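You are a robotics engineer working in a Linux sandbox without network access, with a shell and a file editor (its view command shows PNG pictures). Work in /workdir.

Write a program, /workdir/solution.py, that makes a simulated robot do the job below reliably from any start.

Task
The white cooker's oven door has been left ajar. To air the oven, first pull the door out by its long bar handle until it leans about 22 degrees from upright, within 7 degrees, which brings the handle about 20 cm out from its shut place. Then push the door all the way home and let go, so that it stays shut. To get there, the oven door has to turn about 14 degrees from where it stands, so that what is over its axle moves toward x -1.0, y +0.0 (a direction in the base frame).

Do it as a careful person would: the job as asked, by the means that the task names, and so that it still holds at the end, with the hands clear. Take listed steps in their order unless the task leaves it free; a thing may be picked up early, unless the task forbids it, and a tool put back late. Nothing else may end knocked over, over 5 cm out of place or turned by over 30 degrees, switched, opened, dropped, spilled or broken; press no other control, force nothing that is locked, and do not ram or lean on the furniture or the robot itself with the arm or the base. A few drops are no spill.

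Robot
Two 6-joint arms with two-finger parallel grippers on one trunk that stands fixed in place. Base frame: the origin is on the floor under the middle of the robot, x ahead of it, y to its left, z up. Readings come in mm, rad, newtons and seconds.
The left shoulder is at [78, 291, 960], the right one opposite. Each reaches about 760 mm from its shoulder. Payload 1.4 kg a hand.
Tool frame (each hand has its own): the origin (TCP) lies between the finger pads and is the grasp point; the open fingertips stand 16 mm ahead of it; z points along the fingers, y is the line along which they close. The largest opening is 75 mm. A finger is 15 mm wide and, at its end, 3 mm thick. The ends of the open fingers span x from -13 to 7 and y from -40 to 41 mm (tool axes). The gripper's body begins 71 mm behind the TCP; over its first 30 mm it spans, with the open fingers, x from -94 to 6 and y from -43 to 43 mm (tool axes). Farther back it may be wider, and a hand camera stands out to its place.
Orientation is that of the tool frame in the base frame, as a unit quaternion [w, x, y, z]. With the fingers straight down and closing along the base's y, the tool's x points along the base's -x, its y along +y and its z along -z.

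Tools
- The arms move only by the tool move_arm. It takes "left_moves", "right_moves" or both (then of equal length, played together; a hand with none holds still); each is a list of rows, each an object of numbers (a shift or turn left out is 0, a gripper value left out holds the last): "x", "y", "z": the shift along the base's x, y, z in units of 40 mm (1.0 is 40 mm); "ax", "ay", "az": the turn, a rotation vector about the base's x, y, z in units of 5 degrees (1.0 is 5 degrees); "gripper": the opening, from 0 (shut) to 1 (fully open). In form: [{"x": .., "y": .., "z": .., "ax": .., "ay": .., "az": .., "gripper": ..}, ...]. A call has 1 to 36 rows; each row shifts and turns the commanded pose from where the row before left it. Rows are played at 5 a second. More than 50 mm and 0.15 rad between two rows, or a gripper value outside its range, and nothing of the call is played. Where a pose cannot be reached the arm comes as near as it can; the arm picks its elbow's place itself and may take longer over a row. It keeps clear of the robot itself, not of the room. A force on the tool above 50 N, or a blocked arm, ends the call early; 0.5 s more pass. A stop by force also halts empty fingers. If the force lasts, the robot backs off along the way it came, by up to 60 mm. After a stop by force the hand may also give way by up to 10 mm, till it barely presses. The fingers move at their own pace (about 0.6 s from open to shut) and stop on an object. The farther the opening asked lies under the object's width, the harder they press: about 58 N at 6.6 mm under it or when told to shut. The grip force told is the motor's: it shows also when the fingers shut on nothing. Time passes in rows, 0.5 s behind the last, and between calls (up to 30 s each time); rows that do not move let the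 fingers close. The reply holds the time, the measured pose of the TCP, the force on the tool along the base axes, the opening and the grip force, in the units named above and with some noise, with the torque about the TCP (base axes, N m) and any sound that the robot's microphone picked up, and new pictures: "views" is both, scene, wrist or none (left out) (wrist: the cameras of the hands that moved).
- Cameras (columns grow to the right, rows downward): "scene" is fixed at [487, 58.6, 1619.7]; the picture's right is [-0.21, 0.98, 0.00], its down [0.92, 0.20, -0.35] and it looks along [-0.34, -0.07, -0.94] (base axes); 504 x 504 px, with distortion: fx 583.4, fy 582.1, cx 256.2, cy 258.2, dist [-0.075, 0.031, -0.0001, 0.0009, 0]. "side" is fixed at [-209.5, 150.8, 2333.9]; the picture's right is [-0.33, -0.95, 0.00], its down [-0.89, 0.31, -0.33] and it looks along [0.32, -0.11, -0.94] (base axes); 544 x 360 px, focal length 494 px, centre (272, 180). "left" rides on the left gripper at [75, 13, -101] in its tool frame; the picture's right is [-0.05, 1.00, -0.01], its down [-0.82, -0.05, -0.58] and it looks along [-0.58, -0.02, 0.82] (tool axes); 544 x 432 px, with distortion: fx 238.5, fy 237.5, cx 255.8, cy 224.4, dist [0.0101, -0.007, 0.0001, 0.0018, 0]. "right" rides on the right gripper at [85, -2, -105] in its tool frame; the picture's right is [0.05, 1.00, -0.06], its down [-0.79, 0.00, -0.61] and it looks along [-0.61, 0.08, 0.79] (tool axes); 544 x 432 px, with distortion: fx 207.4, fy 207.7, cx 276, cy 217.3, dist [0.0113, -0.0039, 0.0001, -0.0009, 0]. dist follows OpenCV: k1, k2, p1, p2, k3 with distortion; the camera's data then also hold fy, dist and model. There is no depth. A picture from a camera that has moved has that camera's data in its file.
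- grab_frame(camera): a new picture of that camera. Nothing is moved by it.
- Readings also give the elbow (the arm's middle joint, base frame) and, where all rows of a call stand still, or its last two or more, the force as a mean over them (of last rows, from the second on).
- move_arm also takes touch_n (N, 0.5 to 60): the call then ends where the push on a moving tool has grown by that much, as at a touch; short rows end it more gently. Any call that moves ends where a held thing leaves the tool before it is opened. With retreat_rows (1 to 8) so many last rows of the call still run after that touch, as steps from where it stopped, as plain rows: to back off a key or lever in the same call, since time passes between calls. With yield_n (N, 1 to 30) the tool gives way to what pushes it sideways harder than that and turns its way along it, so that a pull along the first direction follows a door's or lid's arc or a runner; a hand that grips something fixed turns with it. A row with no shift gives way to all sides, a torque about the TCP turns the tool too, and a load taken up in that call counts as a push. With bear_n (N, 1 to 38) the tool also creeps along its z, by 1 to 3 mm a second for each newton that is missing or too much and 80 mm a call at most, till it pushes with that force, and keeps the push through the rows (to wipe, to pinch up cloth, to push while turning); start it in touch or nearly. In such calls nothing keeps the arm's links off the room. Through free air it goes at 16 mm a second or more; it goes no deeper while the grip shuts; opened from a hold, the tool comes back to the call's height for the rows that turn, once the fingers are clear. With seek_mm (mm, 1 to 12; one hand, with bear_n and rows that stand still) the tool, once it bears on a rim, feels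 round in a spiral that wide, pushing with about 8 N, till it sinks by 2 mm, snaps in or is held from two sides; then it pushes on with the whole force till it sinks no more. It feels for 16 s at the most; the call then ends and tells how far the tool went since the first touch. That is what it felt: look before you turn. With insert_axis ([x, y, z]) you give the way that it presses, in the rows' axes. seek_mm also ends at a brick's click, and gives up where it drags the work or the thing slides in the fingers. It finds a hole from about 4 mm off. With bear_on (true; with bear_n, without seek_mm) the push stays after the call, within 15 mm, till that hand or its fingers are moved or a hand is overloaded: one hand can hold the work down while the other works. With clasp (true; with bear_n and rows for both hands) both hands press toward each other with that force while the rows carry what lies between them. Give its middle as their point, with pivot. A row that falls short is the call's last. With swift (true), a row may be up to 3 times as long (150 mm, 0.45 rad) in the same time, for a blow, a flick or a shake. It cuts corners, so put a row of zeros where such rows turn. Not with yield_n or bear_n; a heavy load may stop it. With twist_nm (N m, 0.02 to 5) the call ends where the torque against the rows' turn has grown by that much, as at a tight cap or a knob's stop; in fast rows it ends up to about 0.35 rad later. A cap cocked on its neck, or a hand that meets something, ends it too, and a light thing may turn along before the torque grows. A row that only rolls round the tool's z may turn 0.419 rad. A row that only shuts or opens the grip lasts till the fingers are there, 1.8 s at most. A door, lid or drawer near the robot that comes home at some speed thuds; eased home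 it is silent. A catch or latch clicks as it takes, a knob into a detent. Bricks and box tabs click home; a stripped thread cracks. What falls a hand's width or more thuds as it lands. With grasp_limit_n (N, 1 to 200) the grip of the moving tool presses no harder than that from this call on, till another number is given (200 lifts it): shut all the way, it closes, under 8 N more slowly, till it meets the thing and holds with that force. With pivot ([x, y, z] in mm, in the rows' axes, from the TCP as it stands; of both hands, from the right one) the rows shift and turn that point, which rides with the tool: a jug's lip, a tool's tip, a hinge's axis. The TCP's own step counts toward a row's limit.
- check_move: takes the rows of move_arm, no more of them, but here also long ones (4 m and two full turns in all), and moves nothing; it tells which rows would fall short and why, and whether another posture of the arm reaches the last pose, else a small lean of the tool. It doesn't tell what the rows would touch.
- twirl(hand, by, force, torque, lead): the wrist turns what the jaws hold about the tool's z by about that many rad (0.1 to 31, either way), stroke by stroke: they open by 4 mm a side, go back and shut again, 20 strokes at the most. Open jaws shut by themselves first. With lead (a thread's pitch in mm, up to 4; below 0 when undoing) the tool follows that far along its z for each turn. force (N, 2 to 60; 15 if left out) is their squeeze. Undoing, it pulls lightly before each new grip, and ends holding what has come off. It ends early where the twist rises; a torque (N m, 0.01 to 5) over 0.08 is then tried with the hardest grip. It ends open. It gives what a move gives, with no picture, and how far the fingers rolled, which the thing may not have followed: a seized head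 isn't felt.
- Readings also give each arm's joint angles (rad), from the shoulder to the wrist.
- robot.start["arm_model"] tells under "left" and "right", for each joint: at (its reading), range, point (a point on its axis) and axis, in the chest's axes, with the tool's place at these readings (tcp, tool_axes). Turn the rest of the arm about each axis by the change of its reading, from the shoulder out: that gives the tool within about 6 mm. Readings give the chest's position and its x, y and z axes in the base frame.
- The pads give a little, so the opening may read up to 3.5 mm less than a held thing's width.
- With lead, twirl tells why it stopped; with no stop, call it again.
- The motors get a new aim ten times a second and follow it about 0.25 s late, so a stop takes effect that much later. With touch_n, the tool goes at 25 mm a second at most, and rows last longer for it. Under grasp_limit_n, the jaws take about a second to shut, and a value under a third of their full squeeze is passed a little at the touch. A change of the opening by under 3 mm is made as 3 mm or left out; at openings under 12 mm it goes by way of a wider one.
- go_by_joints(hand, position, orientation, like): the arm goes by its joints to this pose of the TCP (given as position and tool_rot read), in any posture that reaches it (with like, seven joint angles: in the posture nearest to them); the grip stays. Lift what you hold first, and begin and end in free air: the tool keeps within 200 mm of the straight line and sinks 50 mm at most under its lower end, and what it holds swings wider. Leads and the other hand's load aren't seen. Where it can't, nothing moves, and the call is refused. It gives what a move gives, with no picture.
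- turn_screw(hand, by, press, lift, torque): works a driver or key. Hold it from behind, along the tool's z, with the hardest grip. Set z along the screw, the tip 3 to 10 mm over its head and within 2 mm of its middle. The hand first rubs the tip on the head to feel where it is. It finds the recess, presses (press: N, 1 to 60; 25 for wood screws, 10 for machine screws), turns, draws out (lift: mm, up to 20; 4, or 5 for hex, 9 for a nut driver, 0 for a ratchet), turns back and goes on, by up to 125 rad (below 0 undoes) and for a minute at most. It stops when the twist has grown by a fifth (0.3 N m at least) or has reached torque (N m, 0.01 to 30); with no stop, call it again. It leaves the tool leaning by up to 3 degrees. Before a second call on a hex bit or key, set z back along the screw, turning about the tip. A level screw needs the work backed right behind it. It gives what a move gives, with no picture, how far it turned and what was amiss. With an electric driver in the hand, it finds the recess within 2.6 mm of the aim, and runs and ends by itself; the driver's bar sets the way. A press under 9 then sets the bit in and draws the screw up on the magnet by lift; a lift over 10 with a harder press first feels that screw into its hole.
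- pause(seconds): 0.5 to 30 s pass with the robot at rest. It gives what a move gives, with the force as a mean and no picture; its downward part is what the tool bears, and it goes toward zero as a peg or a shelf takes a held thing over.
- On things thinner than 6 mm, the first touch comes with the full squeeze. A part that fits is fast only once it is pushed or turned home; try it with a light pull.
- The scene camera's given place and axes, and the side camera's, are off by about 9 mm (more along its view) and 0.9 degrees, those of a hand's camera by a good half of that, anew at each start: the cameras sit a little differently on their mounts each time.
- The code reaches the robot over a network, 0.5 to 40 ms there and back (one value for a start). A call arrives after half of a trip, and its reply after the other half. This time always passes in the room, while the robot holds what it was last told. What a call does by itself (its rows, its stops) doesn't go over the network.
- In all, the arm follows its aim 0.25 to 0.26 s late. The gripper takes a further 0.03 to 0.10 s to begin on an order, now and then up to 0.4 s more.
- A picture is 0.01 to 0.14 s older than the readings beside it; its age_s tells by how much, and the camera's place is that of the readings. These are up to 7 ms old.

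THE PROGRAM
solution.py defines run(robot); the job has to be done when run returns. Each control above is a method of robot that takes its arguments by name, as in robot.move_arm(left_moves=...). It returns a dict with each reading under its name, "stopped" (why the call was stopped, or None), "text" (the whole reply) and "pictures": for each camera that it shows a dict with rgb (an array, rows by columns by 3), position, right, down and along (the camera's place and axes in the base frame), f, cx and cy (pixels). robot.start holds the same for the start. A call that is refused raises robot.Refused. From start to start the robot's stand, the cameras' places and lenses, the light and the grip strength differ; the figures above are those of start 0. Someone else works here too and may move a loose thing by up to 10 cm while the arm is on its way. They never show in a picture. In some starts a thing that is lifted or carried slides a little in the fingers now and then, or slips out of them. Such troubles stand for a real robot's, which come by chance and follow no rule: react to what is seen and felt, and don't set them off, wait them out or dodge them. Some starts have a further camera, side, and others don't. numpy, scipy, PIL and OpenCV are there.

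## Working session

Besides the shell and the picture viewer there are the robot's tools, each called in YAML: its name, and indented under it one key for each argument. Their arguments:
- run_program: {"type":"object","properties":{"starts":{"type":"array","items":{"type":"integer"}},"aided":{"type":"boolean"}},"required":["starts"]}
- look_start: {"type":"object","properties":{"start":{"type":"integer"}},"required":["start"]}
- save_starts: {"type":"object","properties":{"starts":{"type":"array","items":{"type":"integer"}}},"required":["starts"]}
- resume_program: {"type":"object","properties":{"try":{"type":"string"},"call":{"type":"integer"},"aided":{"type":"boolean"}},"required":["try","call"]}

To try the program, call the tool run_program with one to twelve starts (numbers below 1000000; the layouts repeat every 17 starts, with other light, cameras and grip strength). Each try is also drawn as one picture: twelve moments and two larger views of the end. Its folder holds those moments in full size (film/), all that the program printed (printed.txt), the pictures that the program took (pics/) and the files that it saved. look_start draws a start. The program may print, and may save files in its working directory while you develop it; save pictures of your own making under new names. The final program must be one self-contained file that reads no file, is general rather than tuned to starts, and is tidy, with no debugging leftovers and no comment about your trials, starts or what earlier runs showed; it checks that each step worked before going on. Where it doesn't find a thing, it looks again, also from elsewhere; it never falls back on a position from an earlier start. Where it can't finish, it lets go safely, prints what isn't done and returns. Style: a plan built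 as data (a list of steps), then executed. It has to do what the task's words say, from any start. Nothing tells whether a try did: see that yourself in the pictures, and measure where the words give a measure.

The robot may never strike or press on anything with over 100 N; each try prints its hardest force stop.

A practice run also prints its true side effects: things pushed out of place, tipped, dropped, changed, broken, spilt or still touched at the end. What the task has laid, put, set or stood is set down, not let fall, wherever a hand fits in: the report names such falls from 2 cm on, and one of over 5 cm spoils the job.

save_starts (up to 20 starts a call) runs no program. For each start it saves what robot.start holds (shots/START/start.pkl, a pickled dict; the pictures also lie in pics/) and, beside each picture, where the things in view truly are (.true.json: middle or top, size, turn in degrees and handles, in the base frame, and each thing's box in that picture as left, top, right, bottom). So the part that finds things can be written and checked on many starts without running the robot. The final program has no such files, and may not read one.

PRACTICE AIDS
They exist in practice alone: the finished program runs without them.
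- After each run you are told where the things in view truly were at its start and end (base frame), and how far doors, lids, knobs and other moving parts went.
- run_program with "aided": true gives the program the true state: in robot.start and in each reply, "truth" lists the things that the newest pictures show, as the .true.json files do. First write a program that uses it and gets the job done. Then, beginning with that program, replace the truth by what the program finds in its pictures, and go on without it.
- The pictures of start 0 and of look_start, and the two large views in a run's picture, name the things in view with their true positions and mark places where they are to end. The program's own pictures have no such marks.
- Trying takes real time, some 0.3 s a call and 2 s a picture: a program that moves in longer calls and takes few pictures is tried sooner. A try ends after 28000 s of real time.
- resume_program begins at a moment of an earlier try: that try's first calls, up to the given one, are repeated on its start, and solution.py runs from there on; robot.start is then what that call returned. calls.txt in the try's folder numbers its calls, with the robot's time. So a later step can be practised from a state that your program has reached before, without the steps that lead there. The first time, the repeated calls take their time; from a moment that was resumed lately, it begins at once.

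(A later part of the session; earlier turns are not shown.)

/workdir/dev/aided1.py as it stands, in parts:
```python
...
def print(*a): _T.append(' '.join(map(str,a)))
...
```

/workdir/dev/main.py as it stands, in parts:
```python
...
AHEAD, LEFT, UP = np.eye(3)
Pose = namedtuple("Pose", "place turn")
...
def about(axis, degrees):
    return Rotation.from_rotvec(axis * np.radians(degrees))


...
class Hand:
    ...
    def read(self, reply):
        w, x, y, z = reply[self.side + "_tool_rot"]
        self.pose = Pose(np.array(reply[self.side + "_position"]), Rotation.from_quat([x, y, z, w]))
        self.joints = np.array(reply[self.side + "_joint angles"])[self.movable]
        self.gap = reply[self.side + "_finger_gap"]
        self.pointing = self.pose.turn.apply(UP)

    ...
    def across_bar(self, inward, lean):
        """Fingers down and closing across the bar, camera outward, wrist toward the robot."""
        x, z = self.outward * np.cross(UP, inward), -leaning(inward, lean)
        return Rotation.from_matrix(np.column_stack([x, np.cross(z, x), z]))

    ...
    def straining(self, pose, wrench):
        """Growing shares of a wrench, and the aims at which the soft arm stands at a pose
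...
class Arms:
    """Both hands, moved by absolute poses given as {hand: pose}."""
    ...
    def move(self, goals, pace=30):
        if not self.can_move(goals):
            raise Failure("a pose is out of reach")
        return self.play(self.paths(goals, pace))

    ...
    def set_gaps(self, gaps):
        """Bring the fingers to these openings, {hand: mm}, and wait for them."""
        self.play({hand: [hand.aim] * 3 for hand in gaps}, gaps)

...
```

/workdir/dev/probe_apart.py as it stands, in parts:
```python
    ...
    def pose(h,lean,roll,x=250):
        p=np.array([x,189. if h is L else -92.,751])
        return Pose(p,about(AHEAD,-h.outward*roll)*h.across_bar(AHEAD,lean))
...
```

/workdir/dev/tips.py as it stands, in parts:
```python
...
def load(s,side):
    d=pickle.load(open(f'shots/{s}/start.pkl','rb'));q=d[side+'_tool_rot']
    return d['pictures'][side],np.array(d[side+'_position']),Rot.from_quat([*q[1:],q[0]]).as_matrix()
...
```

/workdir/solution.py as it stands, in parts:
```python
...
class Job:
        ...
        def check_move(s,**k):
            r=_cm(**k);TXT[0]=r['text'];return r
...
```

```bash
cd /workdir && grep -c "other arm" runs/018_*/trace.txt; sed -n '36,140p' runs/018_start118/trace.txt | cut -c1-220; ls runs/018_start118/film
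```

```text
runs/018_start106/trace.txt:0
runs/018_start108/trace.txt:0
runs/018_start112/trace.txt:0
runs/018_start113/trace.txt:0
runs/018_start118/trace.txt:0
runs/018_start14/trace.txt:0
  felt-seen [-3.0, -4.6]
grip_bar t33 true8.0 | l [338 193 809] e[-3 2 -3] ln17 sp4 g43.6 F[0 0 0] | r [344 -95 811] e[-1 -1 -4] ln17 sp4 g43.6 F[0 0 -2] 
grip_bar t34 true8.0 | l [348 190 789] e[0 -1 4] ln17 sp5 g43.6 F[0 0 3] | r [353 -93 792] e[-1 0 4] ln17 sp5 g43.6 F[-3 -1 1] 
grip_bar t35 true8.0 | l [349 190 785] e[1 -2 4] ln18 sp5 g43.6 F[0 0 2] | r [355 -93 789] e[0 0 4] ln17 sp5 g43.6 F[0 1 4] 
grip_bar/regrip t36 true8.0 | l [349 191 785] e[1 0 3] ln17 sp5 g28.7 F[0 -1 1] | r [355 -92 789] e[0 1 4] ln17 sp5 g28.7 F[0 0 2] 
grip_bar/regrip t38 true8.0 | l [348 191 788] e[-1 1 2] ln4 sp5 g28.7 F[-4 1 0] | r [354 -94 791] e[-1 0 2] ln3 sp5 g28.7 F[-4 -2 0] 
grip_bar/regrip t38 true8.0 | l [349 191 785] e[-1 1 2] ln4 sp4 g28.7 F[-2 1 2] | r [353 -94 789] e[-3 -1 3] ln3 sp5 g28.7 F[-2 -1 2] 
grip_bar/regrip t40 true8.0 | l [352 191 785] e[2 1 2] ln4 sp5 g21.4 F[-2 1 1] | r [355 -94 789] e[-1 0 3] ln3 sp5 g21.1 F[-2 -2 1] 
  grip-felt [2.5, 0.2]
pull_open/swing t41 est8.3 F23 true8.2 | l [349 189 784] e[20 -1 4] ln10 sp5 g21.4 F[10 0 0] | r [351 -92 788] e[19 2 5] ln9 sp6 g21.4 F[7 0 2] 
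pull_open/swing t43 est10.7 F8 true10.1 | l [328 191 778] e[67 -21 10] ln7 sp4 g21.1 F[7 1 1] | r [331 -94 783] e[57 23 12] ln7 sp4 g21.4 F[7 1 2] 
pull_open/swing t45 est12.8 F18 true12.5 | l [310 189 772] e[25 -9 7] ln10 sp4 g21.1 F[8 -1 0] | r [312 -93 777] e[21 8 7] ln10 sp4 g21.1 F[6 1 1] 
pull_open/swing t46 est15.7 F16 true15.2 | l [285 190 763] e[42 -19 10] ln12 sp4 g21.1 F[7 0 2] | r [288 -94 768] e[34 17 11] ln12 sp3 g21.1 F[5 0 4] 
pull_open/swing t48 est18.4 F13 true17.9 | l [262 190 753] e[35 -18 10] ln15 sp4 g21.1 F[7 -2 0] | r [265 -94 759] e[28 17 10] ln15 sp3 g21.1 F[5 0 1] 
  short pull_open/room ['left'] 13/14 ["the arm would meet the robot's body"]
  short pull_open/room ['right'] 13/14 ["the arm would meet the robot's body"]
  short pull_open/swing ['left'] 8/11 ["the arm would meet the robot's body"]
  short pull_open/swing ['right'] 9/13 ["the arm would meet the robot's body"]
pull_open/swing t49 est20.6 F18 true20.1 | l [244 189 745] e[18 -10 6] ln17 sp5 g21.1 F[6 -1 0] | r [246 -94 750] e[20 11 8] ln17 sp3 g21.1 F[8 0 2] 
  short pull_open/room ['left'] 7/14 ["the arm would meet the robot's body"]
  short pull_open/room ['right'] 7/14 ["the arm would meet the robot's body"]
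  short pull_open/swing ['left'] 3/14 ["the arm would meet the robot's body"]
  short pull_open/swing ['right'] 3/26 ["the arm would meet the robot's body"]
pull_open/swing t50 est20.8 F32 true20.3 | l [242 189 744] e[13 -3 5] ln18 sp5 g21.1 F[2 0 -1] | r [245 -93 750] e[14 4 6] ln20 sp3 g21.1 F[6 -2 0] row 2 (row 2: the arm would meet the robot's body; short by 5.0 mm and 0
  short pull_open/room ['left'] 5/14 ["the arm would meet the robot's body"]
  short pull_open/room ['right'] 4/14 ["the arm would meet the robot's body"]
  short pull_open/swing ['right'] 3/25 ["the arm would meet the robot's body"]
  short pull_open/swing ['left'] 3/36 ["the arm would meet the robot's body"]
pull_open/swing t50 est20.8 F40 true20.3 | r [245 -93 750] e[12 2 6] ln21 sp4 g21.4 F[4 -1 0] | l [242 189 744] e[12 -1 5] ln18 sp5 g21.1 F[5 0 0] 
  short pull_open/room ['right'] 4/14 ["the arm would meet the robot's body"]
  short pull_open/room ['left'] 5/14 ["the arm would meet the robot's body"]
  short pull_open/swing ['right'] 3/31 ["the arm would meet the robot's body"]
  short pull_open/swing ['left'] 3/36 ["the arm would meet the robot's body"]
pull_open/swing t51 est20.8 F40 true20.3 | r [245 -93 750] e[12 2 6] ln21 sp4 g21.1 F[5 -1 1] | l [242 189 744] e[12 -1 5] ln18 sp5 g21.1 F[4 0 0] 
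  short pull_open/room ['right'] 4/14 ["the arm would meet the robot's body"]
  short pull_open/room ['left'] 5/14 ["the arm would meet the robot's body"]
  short pull_open/swing ['right'] 5/32 ["the arm would meet the robot's body"]
  short pull_open/swing ['left'] 3/36 ["the arm would meet the robot's body"]
pull_open/swing t52 est20.8 F41 true20.3 | r [245 -93 750] e[14 3 7] ln21 sp4 g21.1 F[5 -1 1] | l [242 189 744] e[12 -1 5] ln18 sp5 g21.1 F[4 0 0] row 1 (row 1: the arm would meet the robot's body; short by 5.0 mm and 0.
  short pull_open/room ['right'] 4/14 ["the arm would meet the robot's body"]
  short pull_open/room ['left'] 5/14 ["the arm would meet the robot's body"]
  short pull_open/swing ['right'] 3/31 ["the arm would meet the robot's body"]
  short pull_open/swing ['left'] 3/36 ["the arm would meet the robot's body"]
pull_open/swing t53 est20.8 F40 true20.3 | r [245 -93 750] e[12 2 6] ln21 sp3 g21.1 F[4 -3 1] | l [242 189 744] e[12 -1 5] ln18 sp5 g21.1 F[4 1 1] 
  short pull_open/room ['right'] 4/14 ["the arm would meet the robot's body"]
  short pull_open/room ['left'] 5/14 ["the arm would meet the robot's body"]
pull_open/relax t54 est20.6 F19 true20.3 | r [246 -93 750] e[1 0 0] ln22 sp4 g21.1 F[2 1 0] | l [244 190 744] e[1 1 0] ln16 sp5 g21.1 F[1 -3 -1] 
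pull_open/relax t54 est20.6 F18 true20.3 | r [246 -93 750] e[0 0 0] ln22 sp4 g21.1 F[2 1 0] | l [244 190 744] e[0 0 0] ln14 sp5 g21.1 F[-2 -2 0] 
ease_back/relax t55 est20.6 F18 true20.4 | r [246 -93 750] e[0 0 0] ln22 sp4 g21.1 F[2 2 0] | l [243 190 744] e[0 0 0] ln12 sp5 g21.1 F[-2 -2 0] 
ease_back/relax t56 est20.6 F20 true20.4 | r [246 -93 750] e[0 0 0] ln22 sp4 g21.1 F[2 0 1] | l [243 190 744] e[0 0 0] ln9 sp6 g21.1 F[-3 -2 -1] 
ease_back/swing t57 est20.5 F-3 true20.3 | r [248 -94 750] e[-15 -2 -8] ln18 sp4 g21.4 F[-8 -2 0] | l [244 190 747] e[-16 0 -5] ln2 sp8 g21.4 F[-5 -2 0] 
ease_back/swing t58 est20.1 F-4 true20.2 | r [251 -94 751] e[-36 -12 -20] ln18 sp3 g21.1 F[-9 0 -1] | l [247 190 748] e[-47 12 -16] ln2 sp8 g21.1 F[-8 -1 -3] 
ease_back/swing t60 est19.2 F-3 true19.4 | r [258 -94 755] e[-52 -21 -32] ln19 sp3 g21.4 F[-10 -1 0] | l [254 189 751] e[-73 23 -29] ln4 sp8 g21.4 F[-6 -1 -5] 
ease_back/swing t62 est18.1 F-3 true18.1 | r [267 -94 759] e[-16 -5 -7] ln18 sp3 g21.1 F[-8 0 2] | l [264 190 757] e[-20 5 -5] ln-2 sp8 g21.4 F[-7 -1 0] 
ease_back/swing t63 est16.1 F-1 true16.0 | r [285 -94 766] e[-8 -3 -4] ln17 sp3 g21.4 F[-3 -1 0] | l [280 191 765] e[-12 4 -1] ln-4 sp8 g21.1 F[-12 -2 0] 
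ease_back/swing t64 est13.9 F-0 true13.7 | r [304 -94 774] e[-2 -1 -1] ln16 sp3 g21.4 F[-4 -4 0] | l [299 191 772] e[-3 1 0] ln-7 sp8 g21.1 F[-11 0 1] 
ease_back/swing t65 est11.6 F4 true11.5 | r [323 -93 781] e[2 1 1] ln15 sp4 g21.1 F[-1 -3 0] | l [320 192 779] e[0 1 1] ln-9 sp8 g21.1 F[-12 2 0] 
ease_back/relax t66 est11.2 F15 true11.1 | r [326 -93 782] e[3 0 1] ln17 sp4 g21.4 F[3 2 0] | l [323 192 780] e[3 0 1] ln-9 sp8 g21.1 F[-14 1 2] 
ease_back/relax t66 est11.0 F9 true10.9 | r [328 -93 782] e[2 0 1] ln17 sp4 g21.1 F[5 1 0] | l [325 192 781] e[2 0 0] ln-10 sp8 g21.1 F[-17 2 2] 
lean_away/regrip t68 true10.5 | r [331 -93 783] e[4 0 1] ln18 sp4 g28.1 F[0 0 0] | l [325 192 782] e[2 0 2] ln-10 sp7 g27.7 F[-10 0 2] 
lean_away/regrip t70 true10.5 | r [329 -91 782] e[2 2 0] ln27 sp5 g28.1 F[3 2 -2] | l [324 197 782] e[1 6 2] ln23 sp3 g28.4 F[3 -2 -2] 
lean_away/regrip t70 true10.5 | r [328 -92 782] e[2 2 -1] ln27 sp5 g28.1 F[2 2 0] | l [323 194 782] e[1 8 4] ln24 sp3 g28.4 F[1 2 2] 
lean_away/regrip t71 true10.5 | l [323 192 781] e[2 9 5] ln24 sp3 g28.4 F[0 4 4] 
lean_away/regrip t73 true10.5 | r [330 -92 783] e[4 2 1] ln28 sp5 g21.1 F[2 1 0] | l [326 192 782] e[4 9 6] ln25 sp3 g21.1 F[1 3 1] 
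push_home/swing t74 est10.5 F-3 true10.5 | r [332 -94 783] e[-11 -2 -4] ln26 sp5 g21.1 F[-6 -2 0] | l [328 194 783] e[-11 2 -3] ln19 sp3 g21.4 F[-7 0 -1] 
push_home/swing t75 est10.3 F-5 true10.4 | r [334 -94 783] e[-19 -3 -8] ln24 sp4 g21.1 F[-9 -3 0] | l [330 194 784] e[-21 3 -7] ln14 sp4 g21.1 F[-6 -2 0] 
push_home/swing t76 est10.1 F-5 true10.3 | r [336 -94 784] e[-37 -10 -21] ln24 sp4 g21.1 F[-10 0 0] | l [332 194 785] e[-44 10 -20] ln14 sp4 g21.1 F[-9 -1 -5] 
push_home/swing t78 est9.0 F-1 true9.2 | r [346 -93 787] e[-53 -18 -39] ln25 sp5 g21.1 F[-10 -4 0] | l [342 194 788] e[-67 18 -40] ln15 sp4 g21.1 F[-4 -1 -10] 
push_home/swing t80 est8.7 F-4 true8.8 | r [348 -94 788] e[-15 -2 -5] ln23 sp5 g21.1 F[-7 -2 0] | l [345 195 789] e[-16 2 -4] ln10 sp5 g21.1 F[-2 -3 -1] 
push_home/swing t82 est8.5 F-3 true8.7 | r [350 -94 788] e[-38 -10 -21] ln23 sp5 g21.1 F[-11 -2 0] | l [347 194 790] e[-46 10 -19] ln10 sp4 g21.1 F[-9 0 -3] 
push_home/swing t83 est7.2 F-1 true7.5 | r [361 -94 791] e[-53 -18 -40] ln24 sp5 g21.1 F[-10 -3 -3] | l [358 194 793] e[-69 18 -39] ln12 sp5 g21.1 F[-8 0 -6] 
push_home/swing t86 est6.6 F3 true6.8 | r [366 -94 792] e[-8 0 -3] ln23 sp5 g21.1 F[-7 0 2] | l [363 195 795] e[-12 2 -3] ln7 sp5 g21.1 F[-5 -2 0] 
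push_home/swing t87 est6.2 F3 true6.3 | r [370 -94 792] e[-9 0 -2] ln21 sp5 g21.1 F[-7 -3 3] | l [367 196 796] e[-9 0 -1] ln2 sp5 g21.4 F[-8 -1 -2] 
push_home/swing t87 est5.4 F9 true5.6 | r [377 -94 794] e[-7 0 -1] ln19 sp5 g21.1 F[-6 -2 -1] | l [374 196 798] e[-7 0 0] ln-3 sp5 g21.1 F[-7 0 -1] 
push_home/swing t88 est4.5 F12 true4.6 | r [386 -94 796] e[-5 0 -1] ln18 sp5 g21.1 F[-5 -1 0] | l [382 196 801] e[-5 0 0] ln-7 sp5 g21.1 F[-8 0 -2] 
push_home/swing t89 est3.4 F13 true3.6 | r [396 -94 797] e[-4 0 -1] ln17 sp5 g21.1 F[-4 -4 0] | l [392 196 803] e[-4 0 0] ln-11 sp5 g21.1 F[-7 0 -1] 
push_home/swing t90 est2.1 F22 true2.3 | r [407 -93 799] e[-2 0 0] ln16 sp5 g21.1 F[-3 -2 1] | l [404 196 805] e[-2 0 0] ln-14 sp5 g21.1 F[-8 0 0] 
push_home/swing t91 est0.3 F32 true0.5 | r [423 -92 801] e[2 1 1] ln16 sp5 g21.1 F[-3 -3 -2] | l [421 196 808] e[3 0 1] ln-17 sp5 g21.1 F[-7 1 -1] click
ease_back/relax t93 est1.0 F-2 true1.4 | r [416 -94 800] e[0 0 0] ln12 sp4 g21.1 F[1 1 0] | l [416 196 814] e[0 0 0] ln-21 sp3 g21.1 F[-1 0 2] 
ease_back/relax t94 est1.0 F1 true1.4 | r [416 -94 800] e[0 0 0] ln12 sp4 g21.1 F[1 2 0] | l [416 196 814] e[0 0 0] ln-21 sp3 g21.1 F[-1 0 2] 
ease_back/relax t94 est1.0 F0 true1.4 | r [416 -94 800] e[0 0 0] ln12 sp4 g21.1 F[1 1 0] | l [416 196 814] e[0 0 0] ln-21 sp3 g21.1 F[1 -1 1] 
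ease_back/relax t95 est1.0 F-0 true1.4 | r [416 -94 800] e[0 0 0] ln12 sp4 g21.1 F[0 1 0] | l [416 196 814] e[0 0 0] ln-21 sp3 g21.1 F[1 0 1] 
let_go t97 true0.3 | l [414 196 816] e[-2 0 3] ln-22 sp3 g43.9 F[-4 1 0] | r [417 -93 800] e[2 1 0] ln12 sp4 g44.2 F[1 1 0] 
withdraw t98 true0.3 | r [409 -104 846] e[2 2 -3] ln13 sp5 g44.2 F[4 4 -1] 
withdraw t100 true0.3 | r [302 -137 957] e[2 0 -4] ln12 sp-0 g44.2 F[-2 -2 -3] 
withdraw t101 true0.3 | r [303 -200 961] e[3 0 0] ln13 sp-0 g44.2 F[2 4 1] 
let_go t105 true0.8 | l [413 198 820] e[0 0 0] ln-25 sp3 g43.6 F[-7 1 -1] | r [303 -200 961] e[0 0 0] ln13 sp-0 g44.2 F[0 1 -1] 
let_go t108 true0.8 | l [413 198 820] e[0 0 0] ln-25 sp3 g43.6 F[-8 2 0] | r [303 -200 961] e[0 0 0] ln13 sp-0 g44.2 F[-1 1 0] 
let_go t111 true0.8 | l [413 198 820] e[0 0 0] ln-25 sp2 g43.6 F[-10 1 -1] | r [303 -200 961] e[0 0 0] ln13 sp-0 g44.2 F[0 1 0] 
00_0s.png
01_13s.png
02_25s.png
03_30s.png
04_43s.png
05_54s.png
06_66s.png
07_78s.png
08_89s.png
09_95s.png
10_106s.png
11_113s.png
```

View /workdir/runs/018_start118/film.png

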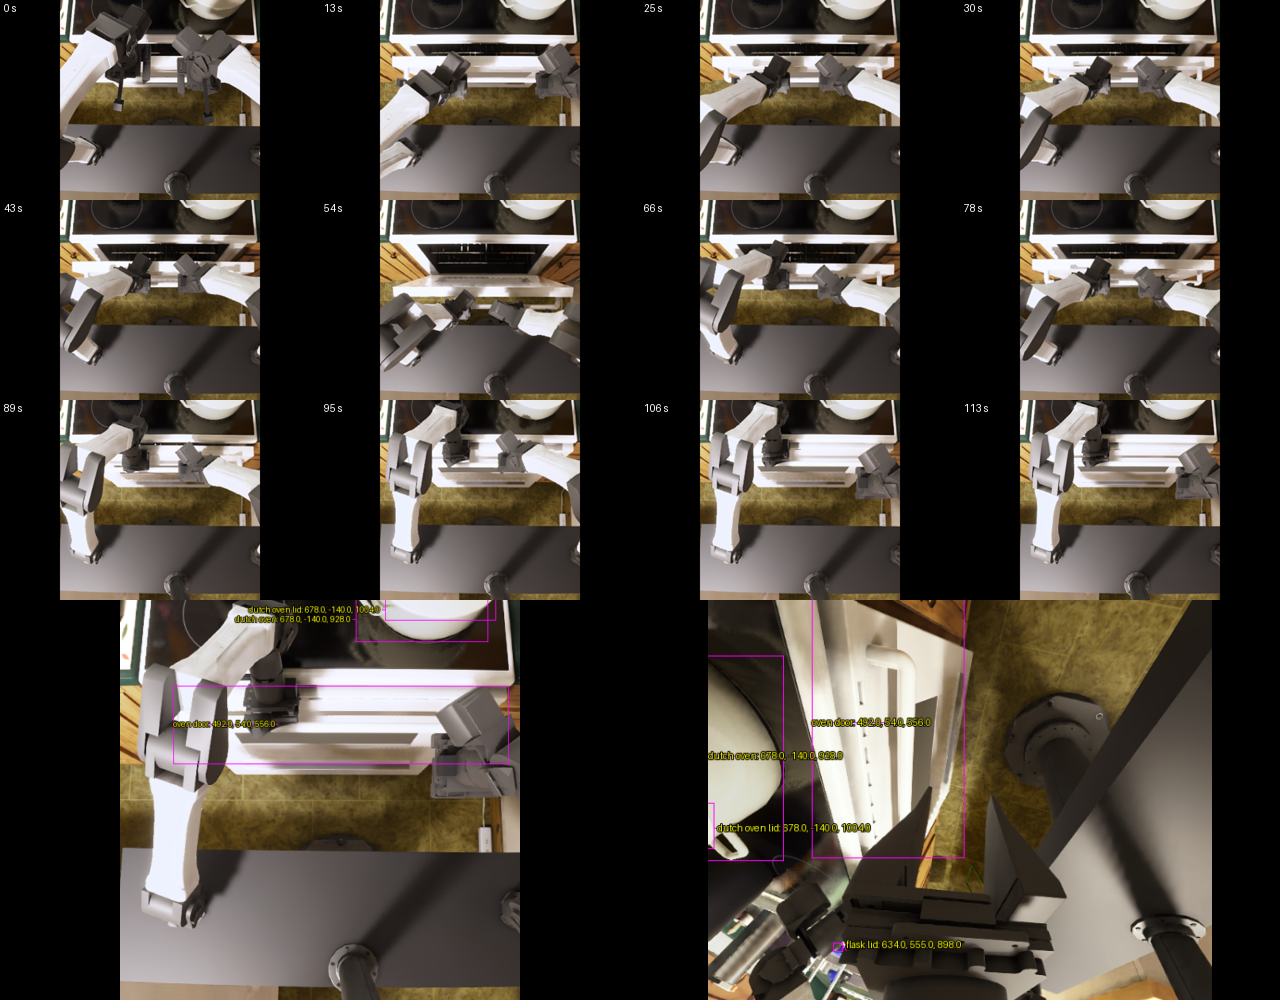

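```bash
cd /workdir && grep -n "short by" runs/018_start118/trace.txt | cut -c150-500; cat > dev/mkprobe.py <<'EOF'
import pickle,numpy as np,sys
s=pickle.load(open('/workdir/shots/16/start.pkl','rb'))
def lit(x):
    if isinstance(x,dict): return {k:lit(v) for k,v in x.items()}
    if isinstance(x,np.ndarray): return x.tolist()
    return x
head='''
def _R(robot):
    st=dict(robot.start)
    st.setdefault('arm_model',%r)
    if 'left' not in (st.get('pictures') or {}):
        st['pictures']={s:robot.grab_frame(camera=s)['pictures'][s] for s in ('left','right')}
    class R:
        start=st
        def __getattr__(s,k): return getattr(robot,k)
    return R()
'''%lit(s['arm_model'])
open('/workdir/solution.py','w').write(open('/workdir/dev/main.py').read()+head+open(sys.argv[1]).read())
EOF
cat > dev/probe_short.py <<'EOF'
def run(robot):
    arms=Arms(_R(robot));L,R=arms.hands
    def show(tag,r):
        for h in arms.hands:h.read(r)
        print(tag,'t',r['time'],[(h.pose.place.round(1).tolist(),round(float(np.degrees(np.arctan2(h.pointing[0],-h.pointing[2]))),1)) for h in arms.hands],'stopped',r['stopped'])
        print('    ',[l for l in r['text'].split('\n') if not re.match(r'(time|left_|right_|chest)',l) or 'reach' in l])
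    def home():
        for h,y in((L,200),(R,-110)):
            q=h.across_bar(AHEAD,18).as_quat()
            r=robot.go_by_joints(hand=h.side,position=[300 if h is L else 260,y,750],orientation=[q[3],*q[:3]])
        show('home',r)
    arms.set_gaps(dict.fromkeys(arms.hands,21))
    arms.move({L:Pose(np.array([300,200,750.]),L.across_bar(AHEAD,18)),R:Pose(np.array([260,-110,750.]),R.across_bar(AHEAD,18))})
    home()
    rows=[{'x':-0.25}]*6
    c=robot.check_move(left_moves=[{'x':-0.125}]*6,right_moves=rows);print(c)
    show('A',robot.move_arm(left_moves=[{'z':0.25}]*6,right_moves=rows))
    show('A zero',robot.move_arm(left_moves=[{}],right_moves=[{}]))
    show('A back30',robot.move_arm(left_moves=[{'x':.25}]*3,right_moves=[{'x':.25}]*3))
    home()
    show('B',robot.move_arm(left_moves=[{'z':0.25}]*8,right_moves=[{'x':-0.25}]*5+[{'x':0.25}]*3))
    show('B zero',robot.move_arm(left_moves=[{}],right_moves=[{}]))
    home()
    show('C',robot.move_arm(left_moves=[{'z':0.25,'ay':.4}]*6,right_moves=[{'x':-0.4,'ay':.4}]*6))
    show('C zero',robot.move_arm(left_moves=[{}],right_moves=[{}]))
    show('C back30',robot.move_arm(left_moves=[{'x':.25}]*3,right_moves=[{'x':.25}]*3))
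EOF
python dev/mkprobe.py dev/probe_short.py
```

```text
] row 2 (row 2: the arm would meet the robot's body; short by 5.0 mm and 0.035 rad)
 row 1 (row 1: the arm would meet the robot's body; short by 5.0 mm and 0.017 rad)
```

resume_program:
  try: "015_start118"
  call: 274
  aided: true

```text
start 118: the program ran to its end; ended at 164 s after 20 calls; force stops 0; side effects: none; picture: runs/019_start118/film.png
truly, at the start (base frame, mm): oven door middle [456.0, 54.0, 555.0], turned to 8.0 degrees (shut 0.0, open 88.0); dutch oven lid middle [678.0, -140.0, 1004.0], turned -90.0 degrees; dutch oven middle [678.0, -140.0, 928.0], turned -55.0 degrees
truly, at the end (base frame, mm): oven door middle [496.0, 54.0, 556.0], turned to -0.0 degrees (shut 0.0, open 88.0)
truly, parts that move: oven door turns from 0 (shut) to 88 (open) degrees: 8 at the start, -0 to 8 on the way, -0 at the end
_open': [0.0, 88.0]}], 'pictures': {}}
A t 154.5 [([297.5, 201.1, 787.3], 17.4), ([231.9, -108.3, 748.2], 17.7)] stopped None
     ["right hand out of reach, approached as far as the arm can: row 4 (row 4: the arm would meet the robot's body; short by 10.0 mm and 0.0 rad)", "left joints allow a turn about the tool's z of: [1.047, -3.316]", "right joints allow a turn about the tool's z of: [0.175, 0.0]"]
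A zero t 155.2 [([297.5, 201.1, 787.2], 17.4), ([231.9, -108.3, 748.2], 17.7)] stopped None
     ["left joints allow a turn about the tool's z of: [1.047, -3.316]", "right joints allow a turn about the tool's z of: [0.175, 0.0]"]
A back30 t 156.4 [([329.4, 200.7, 790.3], 18.4), ([261.4, -110.4, 752.2], 18.3)] stopped None
     ["left joints allow a turn about the tool's z of: [1.047, -3.316]", "right joints allow a turn about the tool's z of: [0.524, -0.349]"]
home t 157.9 [([301.0, 198.6, 751.8], 18.0), ([261.2, -110.1, 752.3], 18.4)] stopped None
     []
B t 159.2 [([297.6, 201.3, 786.7], 17.3), ([231.9, -110.2, 747.6], 17.4)] stopped None
     ["right hand out of reach, approached as far as the arm can: row 4 (row 4: the arm would meet the robot's body; short by 9.0 mm and 0.0 rad)", "left joints allow a turn about the tool's z of: [1.047, -3.316]", "right joints allow a turn about the tool's z of: [0.175, 0.0]"]
B zero t 159.9 [([297.6, 201.3, 786.6], 17.3), ([231.9, -110.2, 747.6], 17.4)] stopped None
     ["left joints allow a turn about the tool's z of: [1.047, -3.316]", "right joints allow a turn about the tool's z of: [0.175, 0.0]"]
home t 161.5 [([302.0, 197.8, 752.0], 18.1), ([259.5, -110.9, 751.9], 18.2)] stopped None
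     []
C t 162.6 [([297.0, 201.9, 776.7], 11.7), ([227.4, -109.7, 748.2], 13.7)] stopped None
     ["right hand out of reach, approached as far as the arm can: row 3 (row 3: the arm would meet the robot's body; short by 14.0 mm and 0.035 rad)", "left joints allow a turn about the tool's z of: [1.047, -3.316]", "right joints allow a turn about the tool's z of: [0.349, 0.0]"]
C zero t 163.3 [([297.1, 202.2, 776.6], 11.6), ([227.4, -109.8, 748.2], 13.7)] stopped None
     ["left joints allow a turn about the tool's z of: [1.047, -3.316]", "right joints allow a turn about the tool's z of: [0.349, 0.0]"]
C back30 t 164.5 [([329.7, 200.6, 781.3], 12.4), ([256.1, -110.3, 752.1], 14.1)] stopped None
     ["left joints allow a turn about the tool's z of: [0.873, -3.316]", "right joints allow a turn about the tool's z of: [0.524, -0.349]"]
```

```bash
cd /workdir && head -c 2500 runs/019_start118/printed.txt
```

```text
home t 153.2 [([301.1, 199.7, 751.3], 17.9), ([260.1, -110.0, 751.0], 18.0)] stopped None
     []
{'stopped': None, 'text': "right hand would fall short: row 4, 5, 6 (row 4: the arm would meet the robot's body; short by 10.0 mm and 0.0 rad; no clear posture reaches the last pose from here; it does with the tool turned by [-0.349, 0.367, -0.122] rad about the base axes)", 'right hand would fall short': "row 4, 5, 6 (row 4: the arm would meet the robot's body; short by 10.0 mm and 0.0 rad; no clear posture reaches the last pose from here; it does with the tool turned by [-0.349, 0.367, -0.122] rad about the base axes)", 'truth': [{'name': 'oven door', 'centre': [496.0, 54.0, 556.0], 'handles': [[426.0, 54.0, 800.0]], 'moves': 'turns', 'axis': [0.01, -1.0, 0.0], 'pivot': [480.0, 54.0, 269.0], 'now': -0.0, 'shut_open': [0.0, 88.0]}], 'pictures': {}}
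A t 154.5 [([297.5, 201.1, 787.3], 17.4), ([231.9, -108.3, 748.2], 17.7)] stopped None
     ["right hand out of reach, approached as far as the arm can: row 4 (row 4: the arm would meet the robot's body; short by 10.0 mm and 0.0 rad)", "left joints allow a turn about the tool's z of: [1.047, -3.316]", "right joints allow a turn about the tool's z of: [0.175, 0.0]"]
A zero t 155.2 [([297.5, 201.1, 787.2], 17.4), ([231.9, -108.3, 748.2], 17.7)] stopped None
     ["left joints allow a turn about the tool's z of: [1.047, -3.316]", "right joints allow a turn about the tool's z of: [0.175, 0.0]"]
A back30 t 156.4 [([329.4, 200.7, 790.3], 18.4), ([261.4, -110.4, 752.2], 18.3)] stopped None
     ["left joints allow a turn about the tool's z of: [1.047, -3.316]", "right joints allow a turn about the tool's z of: [0.524, -0.349]"]
home t 157.9 [([301.0, 198.6, 751.8], 18.0), ([261.2, -110.1, 752.3], 18.4)] stopped None
     []
B t 159.2 [([297.6, 201.3, 786.7], 17.3), ([231.9, -110.2, 747.6], 17.4)] stopped None
     ["right hand out of reach, approached as far as the arm can: row 4 (row 4: the arm would meet the robot's body; short by 9.0 mm and 0.0 rad)", "left joints allow a turn about the tool's z of: [1.047, -3.316]", "right joints allow a turn about the tool's z of: [0.175, 0.0]"]
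B zero t 159.9 [([297.6, 201.3, 786.6], 17.3), ([231.9, -110.2, 747.6], 17.4)] stopped None
     ["left joints allow a turn about the tool's z of: [1.047, -3.316]", "right joints allow a turn about the tool's z of: [0.175, 0.0]"]
home t 161.5 [([302.0, 197.8, 752.0], 18.1), ([259.5, -110.9, 751.9], 18.2)] stopped None
     []
C t 162.6 [([297
```

```bash
cd /workdir && cat > dev/probe_short.py <<'EOF'
def run(robot):
    arms=Arms(_R(robot));L,R=arms.hands
    def show(tag,r):
        for h in arms.hands:h.read(r)
        print(tag,'t',r['time'],[(h.pose.place.round(1).tolist(),round(float(np.degrees(np.arctan2(h.pointing[0],-h.pointing[2]))),1)) for h in [L]],[v for k,v in r.items() if 'reach' in k])
    P=Pose(np.array([250,189,745.]),L.across_bar(AHEAD,17)*about(LEFT,-5))
    def home():
        q=P.turn.as_quat()
        r=robot.go_by_joints(hand='left',position=P.place.tolist(),orientation=[q[3],*q[:3]]);L.aim=P
        show('home',r)
    def chk(rows):
        t=robot.check_move(left_moves=rows)['text']
        return re.sub(r"the arm would meet |; (no clear|another).*|left hand would fall short: ",'',t)[:110]
    arms.set_gaps(dict.fromkeys(arms.hands,21))
    arms.move({L:P});home()
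    for d in (1,2,2.5,3,4,5,8): print('rows',d,chk([{'x':-d/40}]*36))
    for d in range(14,40,2): print('single',d,chk([{'x':-d/40}]))
    sh,aims=L.straining(P,np.r_[-18,0,-8,0,-0.7,0])
    print('strain',len(aims),chk(L.rows(aims)))
    for i in range(4,20): print('single strain',i,chk(L.rows([aims[i]])))
    for a in (0.5,1,2,3): print('turn',a,chk([{'ay':-a/5}]*36))
    show('fine in',robot.move_arm(left_moves=[{'x':-1.5/40}]*30))
    show('back',robot.move_arm(left_moves=[{'x':15/40}]*3))
    home()
    show('fine turn',robot.move_arm(left_moves=[{'ay':-1/5}]*30))
    show('back',robot.move_arm(left_moves=[{'ay':1}]*6))
    home()
EOF
python dev/mkprobe.py dev/probe_short.py
```

```text
(no output)
```

resume_program:
  try: "015_start118"
  call: 274

```text
start 118: the program ran to its end; ended at 170 s after 53 calls; force stops 0; side effects: none; picture: runs/020_start118/film.png
truly, at the start (base frame, mm): oven door middle [456.0, 54.0, 555.0], turned to 8.0 degrees (shut 0.0, open 88.0); dutch oven lid middle [678.0, -140.0, 1004.0], turned -90.0 degrees; dutch oven middle [678.0, -140.0, 928.0], turned -55.0 degrees
truly, at the end (base frame, mm): oven door middle [496.0, 54.0, 556.0], turned to -0.0 degrees (shut 0.0, open 88.0); dutch oven lid middle [678.0, -140.0, 1004.0], turned -90.0 degrees; dutch oven middle [678.0, -140.0, 928.0], turned -55.0 degrees
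truly, parts that move: oven door turns from 0 (shut) to 88 (open) degrees: 8 at the start, -0 to 8 on the way, -0 at the end
, 10, 11, 12, 13, 14, 15, 16, 17, 18, 19, 20, 21, 22, 23, 24, 25, 26, 27, 28, 29, 30, 3
single 14 every row is in reach
single 16 every row is in reach
single 18 every row is in reach
single 20 every row is in reach
single 22 row 1 (row 1: the robot's body; short by 6.0 mm and 0.0 rad
single 24 row 1 (row 1: the robot's body; short by 8.0 mm and 0.0 rad
single 26 row 1 (row 1: the robot's body; short by 9.0 mm and 0.0 rad
single 28 row 1 (row 1: the robot's body; short by 11.0 mm and 0.0 rad
single 30 row 1 (row 1: the robot's body; short by 13.0 mm and 0.0 rad
single 32 row 1 (row 1: the robot's body; short by 15.0 mm and 0.0 rad
single 34 row 1 (row 1: the robot's body; short by 17.0 mm and 0.0 rad
single 36 row 1 (row 1: the robot's body; short by 20.0 mm and 0.0 rad
single 38 row 1 (row 1: the robot's body; short by 20.0 mm and 0.0 rad
strain 36 row 11, 12, 13, 14, 15, 16, 17, 18, 19, 20, 21, 22, 23, 24, 25, 26, 27, 28, 29, 30, 31, 32, 33, 34, 35, 36 (ro
single strain 4 every row is in reach
single strain 5 every row is in reach
single strain 6 every row is in reach
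single strain 7 every row is in reach
single strain 8 every row is in reach
single strain 9 every row is in reach
single strain 10 row 1 (row 1: the robot's body; short by 6.0 mm and 0.017 rad
single strain 11 row 1 (row 1: the robot's body; short by 8.0 mm and 0.035 rad
single strain 12 row 1 (row 1: the robot's body; short by 13.0 mm and 0.052 rad
single strain 13 row 1 (row 1: the robot's body; short by 16.0 mm and 0.052 rad
single strain 14 row 1 (row 1: the robot's body; short by 20.0 mm and 0.07 rad
single strain 15 row 1 (row 1: the robot's body; short by 23.0 mm and 0.087 rad
single strain 16 row 1 (row 1: the robot's body; short by 27.0 mm and 0.105 rad
single strain 17 row 1 (row 1: the robot's body; short by 30.0 mm and 0.105 rad
single strain 18 row 1 (row 1: the robot's body; short by 34.0 mm and 0.122 rad
single strain 19 row 1 (row 1: the robot's body; short by 37.0 mm and 0.14 rad
turn 0.5 every row is in reach
turn 1 every row is in reach
turn 2 every row is in reach
turn 3 row 4, 5, 6, 7, 8, 9, 10, 11, 12, 13, 14, 15, 16, 17, 18, 19, 20, 21, 22, 23, 24, 25, 26, 27, 28, 29, 30, 31, 
fine in t 159.3 [([232.0, 189.5, 744.0], 16.7)] []
back t 160.4 [([277.2, 188.2, 746.4], 17.7)] []
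home t 161.2 [([249.4, 189.0, 743.1], 16.6)] []
fine turn t 167.7 [([250.5, 188.0, 746.5], 25.8)] []
back t 169.4 [([248.6, 189.3, 746.1], -3.6)] []
home t 170.3 [([250.3, 188.4, 743.9], 16.6)] []
```

```bash
cd /workdir && cat runs/020_start118/printed.txt
```

```text
home t 152.5 [([250.0, 188.4, 745.4], 16.9)] []
rows 1 every row is in reach
rows 2 every row is in reach
rows 2.5 every row is in reach
rows 3 row 8, 10, 11, 13, 14, 18, 19, 20, 21, 24, 25, 26, 28, 30, 32, 33, 35, 36 (row 8: the robot's body; short by 3
rows 4 row 6, 7, 8, 9, 10, 11, 12, 13, 14, 15, 16, 17, 18, 19, 20, 21, 22, 23, 24, 25, 26, 27, 28, 29, 30, 31, 32, 33
rows 5 row 5, 6, 7, 8, 9, 10, 11, 12, 13, 14, 15, 16, 17, 18, 19, 20, 21, 22, 23, 24, 25, 26, 27, 28, 29, 30, 31, 32,
rows 8 row 3, 4, 5, 6, 7, 8, 9, 10, 11, 12, 13, 14, 15, 16, 17, 18, 19, 20, 21, 22, 23, 24, 25, 26, 27, 28, 29, 30, 3
single 14 every row is in reach
single 16 every row is in reach
single 18 every row is in reach
single 20 every row is in reach
single 22 row 1 (row 1: the robot's body; short by 6.0 mm and 0.0 rad
single 24 row 1 (row 1: the robot's body; short by 8.0 mm and 0.0 rad
single 26 row 1 (row 1: the robot's body; short by 9.0 mm and 0.0 rad
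single 28 row 1 (row 1: the robot's body; short by 11.0 mm and 0.0 rad
single 30 row 1 (row 1: the robot's body; short by 13.0 mm and 0.0 rad
single 32 row 1 (row 1: the robot's body; short by 15.0 mm and 0.0 rad
single 34 row 1 (row 1: the robot's body; short by 17.0 mm and 0.0 rad
single 36 row 1 (row 1: the robot's body; short by 20.0 mm and 0.0 rad
single 38 row 1 (row 1: the robot's body; short by 20.0 mm and 0.0 rad
strain 36 row 11, 12, 13, 14, 15, 16, 17, 18, 19, 20, 21, 22, 23, 24, 25, 26, 27, 28, 29, 30, 31, 32, 33, 34, 35, 36 (ro
single strain 4 every row is in reach
single strain 5 every row is in reach
single strain 6 every row is in reach
single strain 7 every row is in reach
single strain 8 every row is in reach
single strain 9 every row is in reach
single strain 10 row 1 (row 1: the robot's body; short by 6.0 mm and 0.017 rad
single strain 11 row 1 (row 1: the robot's body; short by 8.0 mm and 0.035 rad
single strain 12 row 1 (row 1: the robot's body; short by 13.0 mm and 0.052 rad
single strain 13 row 1 (row 1: the robot's body; short by 16.0 mm and 0.052 rad
single strain 14 row 1 (row 1: the robot's body; short by 20.0 mm and 0.07 rad
single strain 15 row 1 (row 1: the robot's body; short by 23.0 mm and 0.087 rad
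single strain 16 row 1 (row 1: the robot's body; short by 27.0 mm and 0.105 rad
single strain 17 row 1 (row 1: the robot's body; short by 30.0 mm and 0.105 rad
single strain 18 row 1 (row 1: the robot's body; short by 34.0 mm and 0.122 rad
single strain 19 row 1 (row 1: the robot's body; short by 37.0 mm and 0.14 rad
turn 0.5 every row is in reach
turn 1 every row is in reach
turn 2 every row is in reach
turn 3 row 4, 5, 6, 7, 8, 9, 10, 11, 12, 13, 14, 15, 16, 17, 18, 19, 20, 21, 22, 23, 24, 25, 26, 27, 28, 29, 30, 31, 
fine in t 159.3 [([232.0, 189.5, 744.0], 16.7)] []
back t 160.4 [([277.2, 188.2, 746.4], 17.7)] []
home t 161.2 [([249.4, 189.0, 743.1], 16.6)] []
fine turn t 167.7 [([250.5, 188.0, 746.5], 25.8)] []
back t 169.4 [([248.6, 189.3, 746.1], -3.6)] []
home t 170.3 [([250.3, 188.4, 743.9], 16.6)] []
```

```bash
cd /workdir && grep -H "short by" runs/01[2-8]_*/trace.txt | sed -E 's/ \|.*(row [0-9]+ \(row)/ \1/' | cut -c1-200; echo; for f in runs/01[3578]_*/trace.txt; do echo $f $(grep "push_home/relax" $f | tail -1 | grep -oE " F-?[0-9]+ |ln-?[0-9]+"); done
```

```text
runs/012_start6/trace.txt:get_clear/withdraw t81 true17.4 row 1 (row 1: the arm would meet the robot's body; short by 12.0 mm and 0.0 rad)
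runs/012_start6/trace.txt:get_clear/withdraw t114 true17.4 row 1 (row 1: the arm would meet the robot's body; short by 9.0 mm and 0.0 rad)
runs/012_start6/trace.txt:get_clear/withdraw t138 true17.4 row 2 (row 2: the arm would meet the other arm; short by 4.0 mm and 0.0 rad)
runs/012_start8/trace.txt:get_clear/withdraw t194 true-0.0 row 1 (row 1: joint 4 at its end (1 is at the shoulder); short by 5.0 mm and 0.0 rad)
runs/012_start9/trace.txt:get_clear/withdraw t48 true20.3 row 2 (row 2: the arm would meet the robot's body; short by 6.0 mm and 0.0 rad)
runs/013_start0/trace.txt:check_shut/look t92 true-0.0 row 7 (row 7: joint 4 at its end (1 is at the shoulder); short by 6.0 mm and 0.0 rad)
runs/013_start14/trace.txt:ease_back/swing t52 est19.6 F-27 true19.7 row 4 (row 4: the arm would meet the other arm; short by 5.0 mm and 0.017 rad)
runs/014_start11/trace.txt:ease_back/swing t54 est20.8 F-22 true21.2 row 10 (row 10: the arm would meet the other arm; short by 6.0 mm and 0.017 rad)
runs/014_start11/trace.txt:hover/come_over/close_in/look t194 true-0.0 row 4 (row 4: joint 4 at its end (1 is at the shoulder); short by 5.0 mm and 0.017 rad)
runs/014_start11/trace.txt:withdraw t223 true-0.0 row 4 (row 4: joint 4 at its end (1 is at the shoulder); short by 11.0 mm and 0.0 rad)
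runs/014_start9/trace.txt:pull_open/swing t46 est20.8 F18 true20.3 row 2 (row 2: the arm would meet the robot's body; short by 5.0 mm and 0.052 rad)
runs/014_start9/trace.txt:pull_open/swing t47 est21.0 F18 true20.5 row 1 (row 1: the arm would meet the robot's body; short by 7.0 mm and 0.052 rad)
runs/015_start118/trace.txt:ease_back/swing t55 est20.0 F-26 true20.0 row 7 (row 7: the arm would meet the other arm; short by 3.0 mm and 0.017 rad)
runs/015_start118/trace.txt:ease_back/swing t56 est20.0 F-26 true20.0 row 1 (row 1: the arm would meet the other arm; short by 7.0 mm and 0.035 rad)
runs/015_start118/trace.txt:ease_back/swing t57 est20.1 F-26 true20.0 row 1 (row 1: the arm would meet the other arm; short by 7.0 mm and 0.017 rad)
runs/015_start118/trace.txt:ease_back/swing t58 est20.0 F-25 true20.0 row 1 (row 1: the arm would meet the other arm; short by 4.0 mm and 0.017 rad)
runs/017_start106/trace.txt:pull_open/swing t49 est18.1 F4 true17.9 row 1 (row 1: the arm would meet the robot's body; short by 4.0 mm and 0.017 rad)
runs/017_start106/trace.txt:pull_open/swing t52 est18.2 F5 true18.0 row 3 (row 3: the arm would meet the robot's body; short by 4.0 mm and 0.017 rad)
runs/017_start106/trace.txt:pull_open/swing t53 est18.2 F3 true18.1 row 1 (row 1: the arm would meet the robot's body; short by 4.0 mm and 0.017 rad)
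runs/018_start118/trace.txt:pull_open/swing t50 est20.8 F32 true20.3 row 2 (row 2: the arm would meet the robot's body; short by 5.0 mm and 0.035 rad)
runs/018_start118/trace.txt:pull_open/swing t52 est20.8 F41 true20.3 row 1 (row 1: the arm would meet the robot's body; short by 5.0 mm and 0.017 rad)

runs/013_start0/trace.txt F-3 ln15 ln16
runs/013_start1/trace.txt F-1 ln17 ln17
runs/013_start10/trace.txt F-2 ln22 ln23
runs/013_start11/trace.txt F-1 ln27 ln28
runs/013_start12/trace.txt F-1 ln22 ln21
runs/013_start13/trace.txt F1 ln26 ln25
runs/013_start14/trace.txt F1 ln19 ln18
runs/013_start15/trace.txt F-0 ln20 ln22
runs/013_start2/trace.txt F0 ln17 ln19
runs/013_start3/trace.txt F1 ln20 ln20
runs/013_start4/trace.txt F1 ln21 ln21
runs/013_start7/trace.txt F-2 ln25 ln24
runs/015_start105/trace.txt F-2 ln21 ln19
runs/015_start106/trace.txt F-1 ln14 ln15
runs/015_start107/trace.txt F-1 ln18 ln20
runs/015_start108/trace.txt F-2 ln20 ln21
runs/015_start110/trace.txt F-2 ln18 ln18
runs/015_start111/trace.txt F1 ln20 ln21
runs/015_start112/trace.txt F-1 ln11 ln17
runs/015_start113/trace.txt F-1 ln18 ln20
runs/015_start114/trace.txt F-2 ln24 ln23
runs/015_start116/trace.txt F-1 ln22 ln19
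runs/015_start117/trace.txt F3 ln2 ln10
runs/015_start118/trace.txt F-2 ln29 ln29
runs/017_start106/trace.txt F-5 ln23 ln30
runs/017_start108/trace.txt F-3 ln19 ln22
runs/017_start111/trace.txt F-2 ln24 ln24
runs/017_start113/trace.txt F-1 ln20 ln19
runs/017_start118/trace.txt F-0 ln20 ln20
runs/017_start135/trace.txt F-0 ln11 ln7
runs/018_start106/trace.txt F-1 ln16 ln20
runs/018_start108/trace.txt F-0 ln24 ln25
runs/018_start112/trace.txt F-0 ln22 ln25
runs/018_start113/trace.txt F-3 ln9 ln8
runs/018_start118/trace.txt
runs/018_start14/trace.txt F1 ln20 ln18
```

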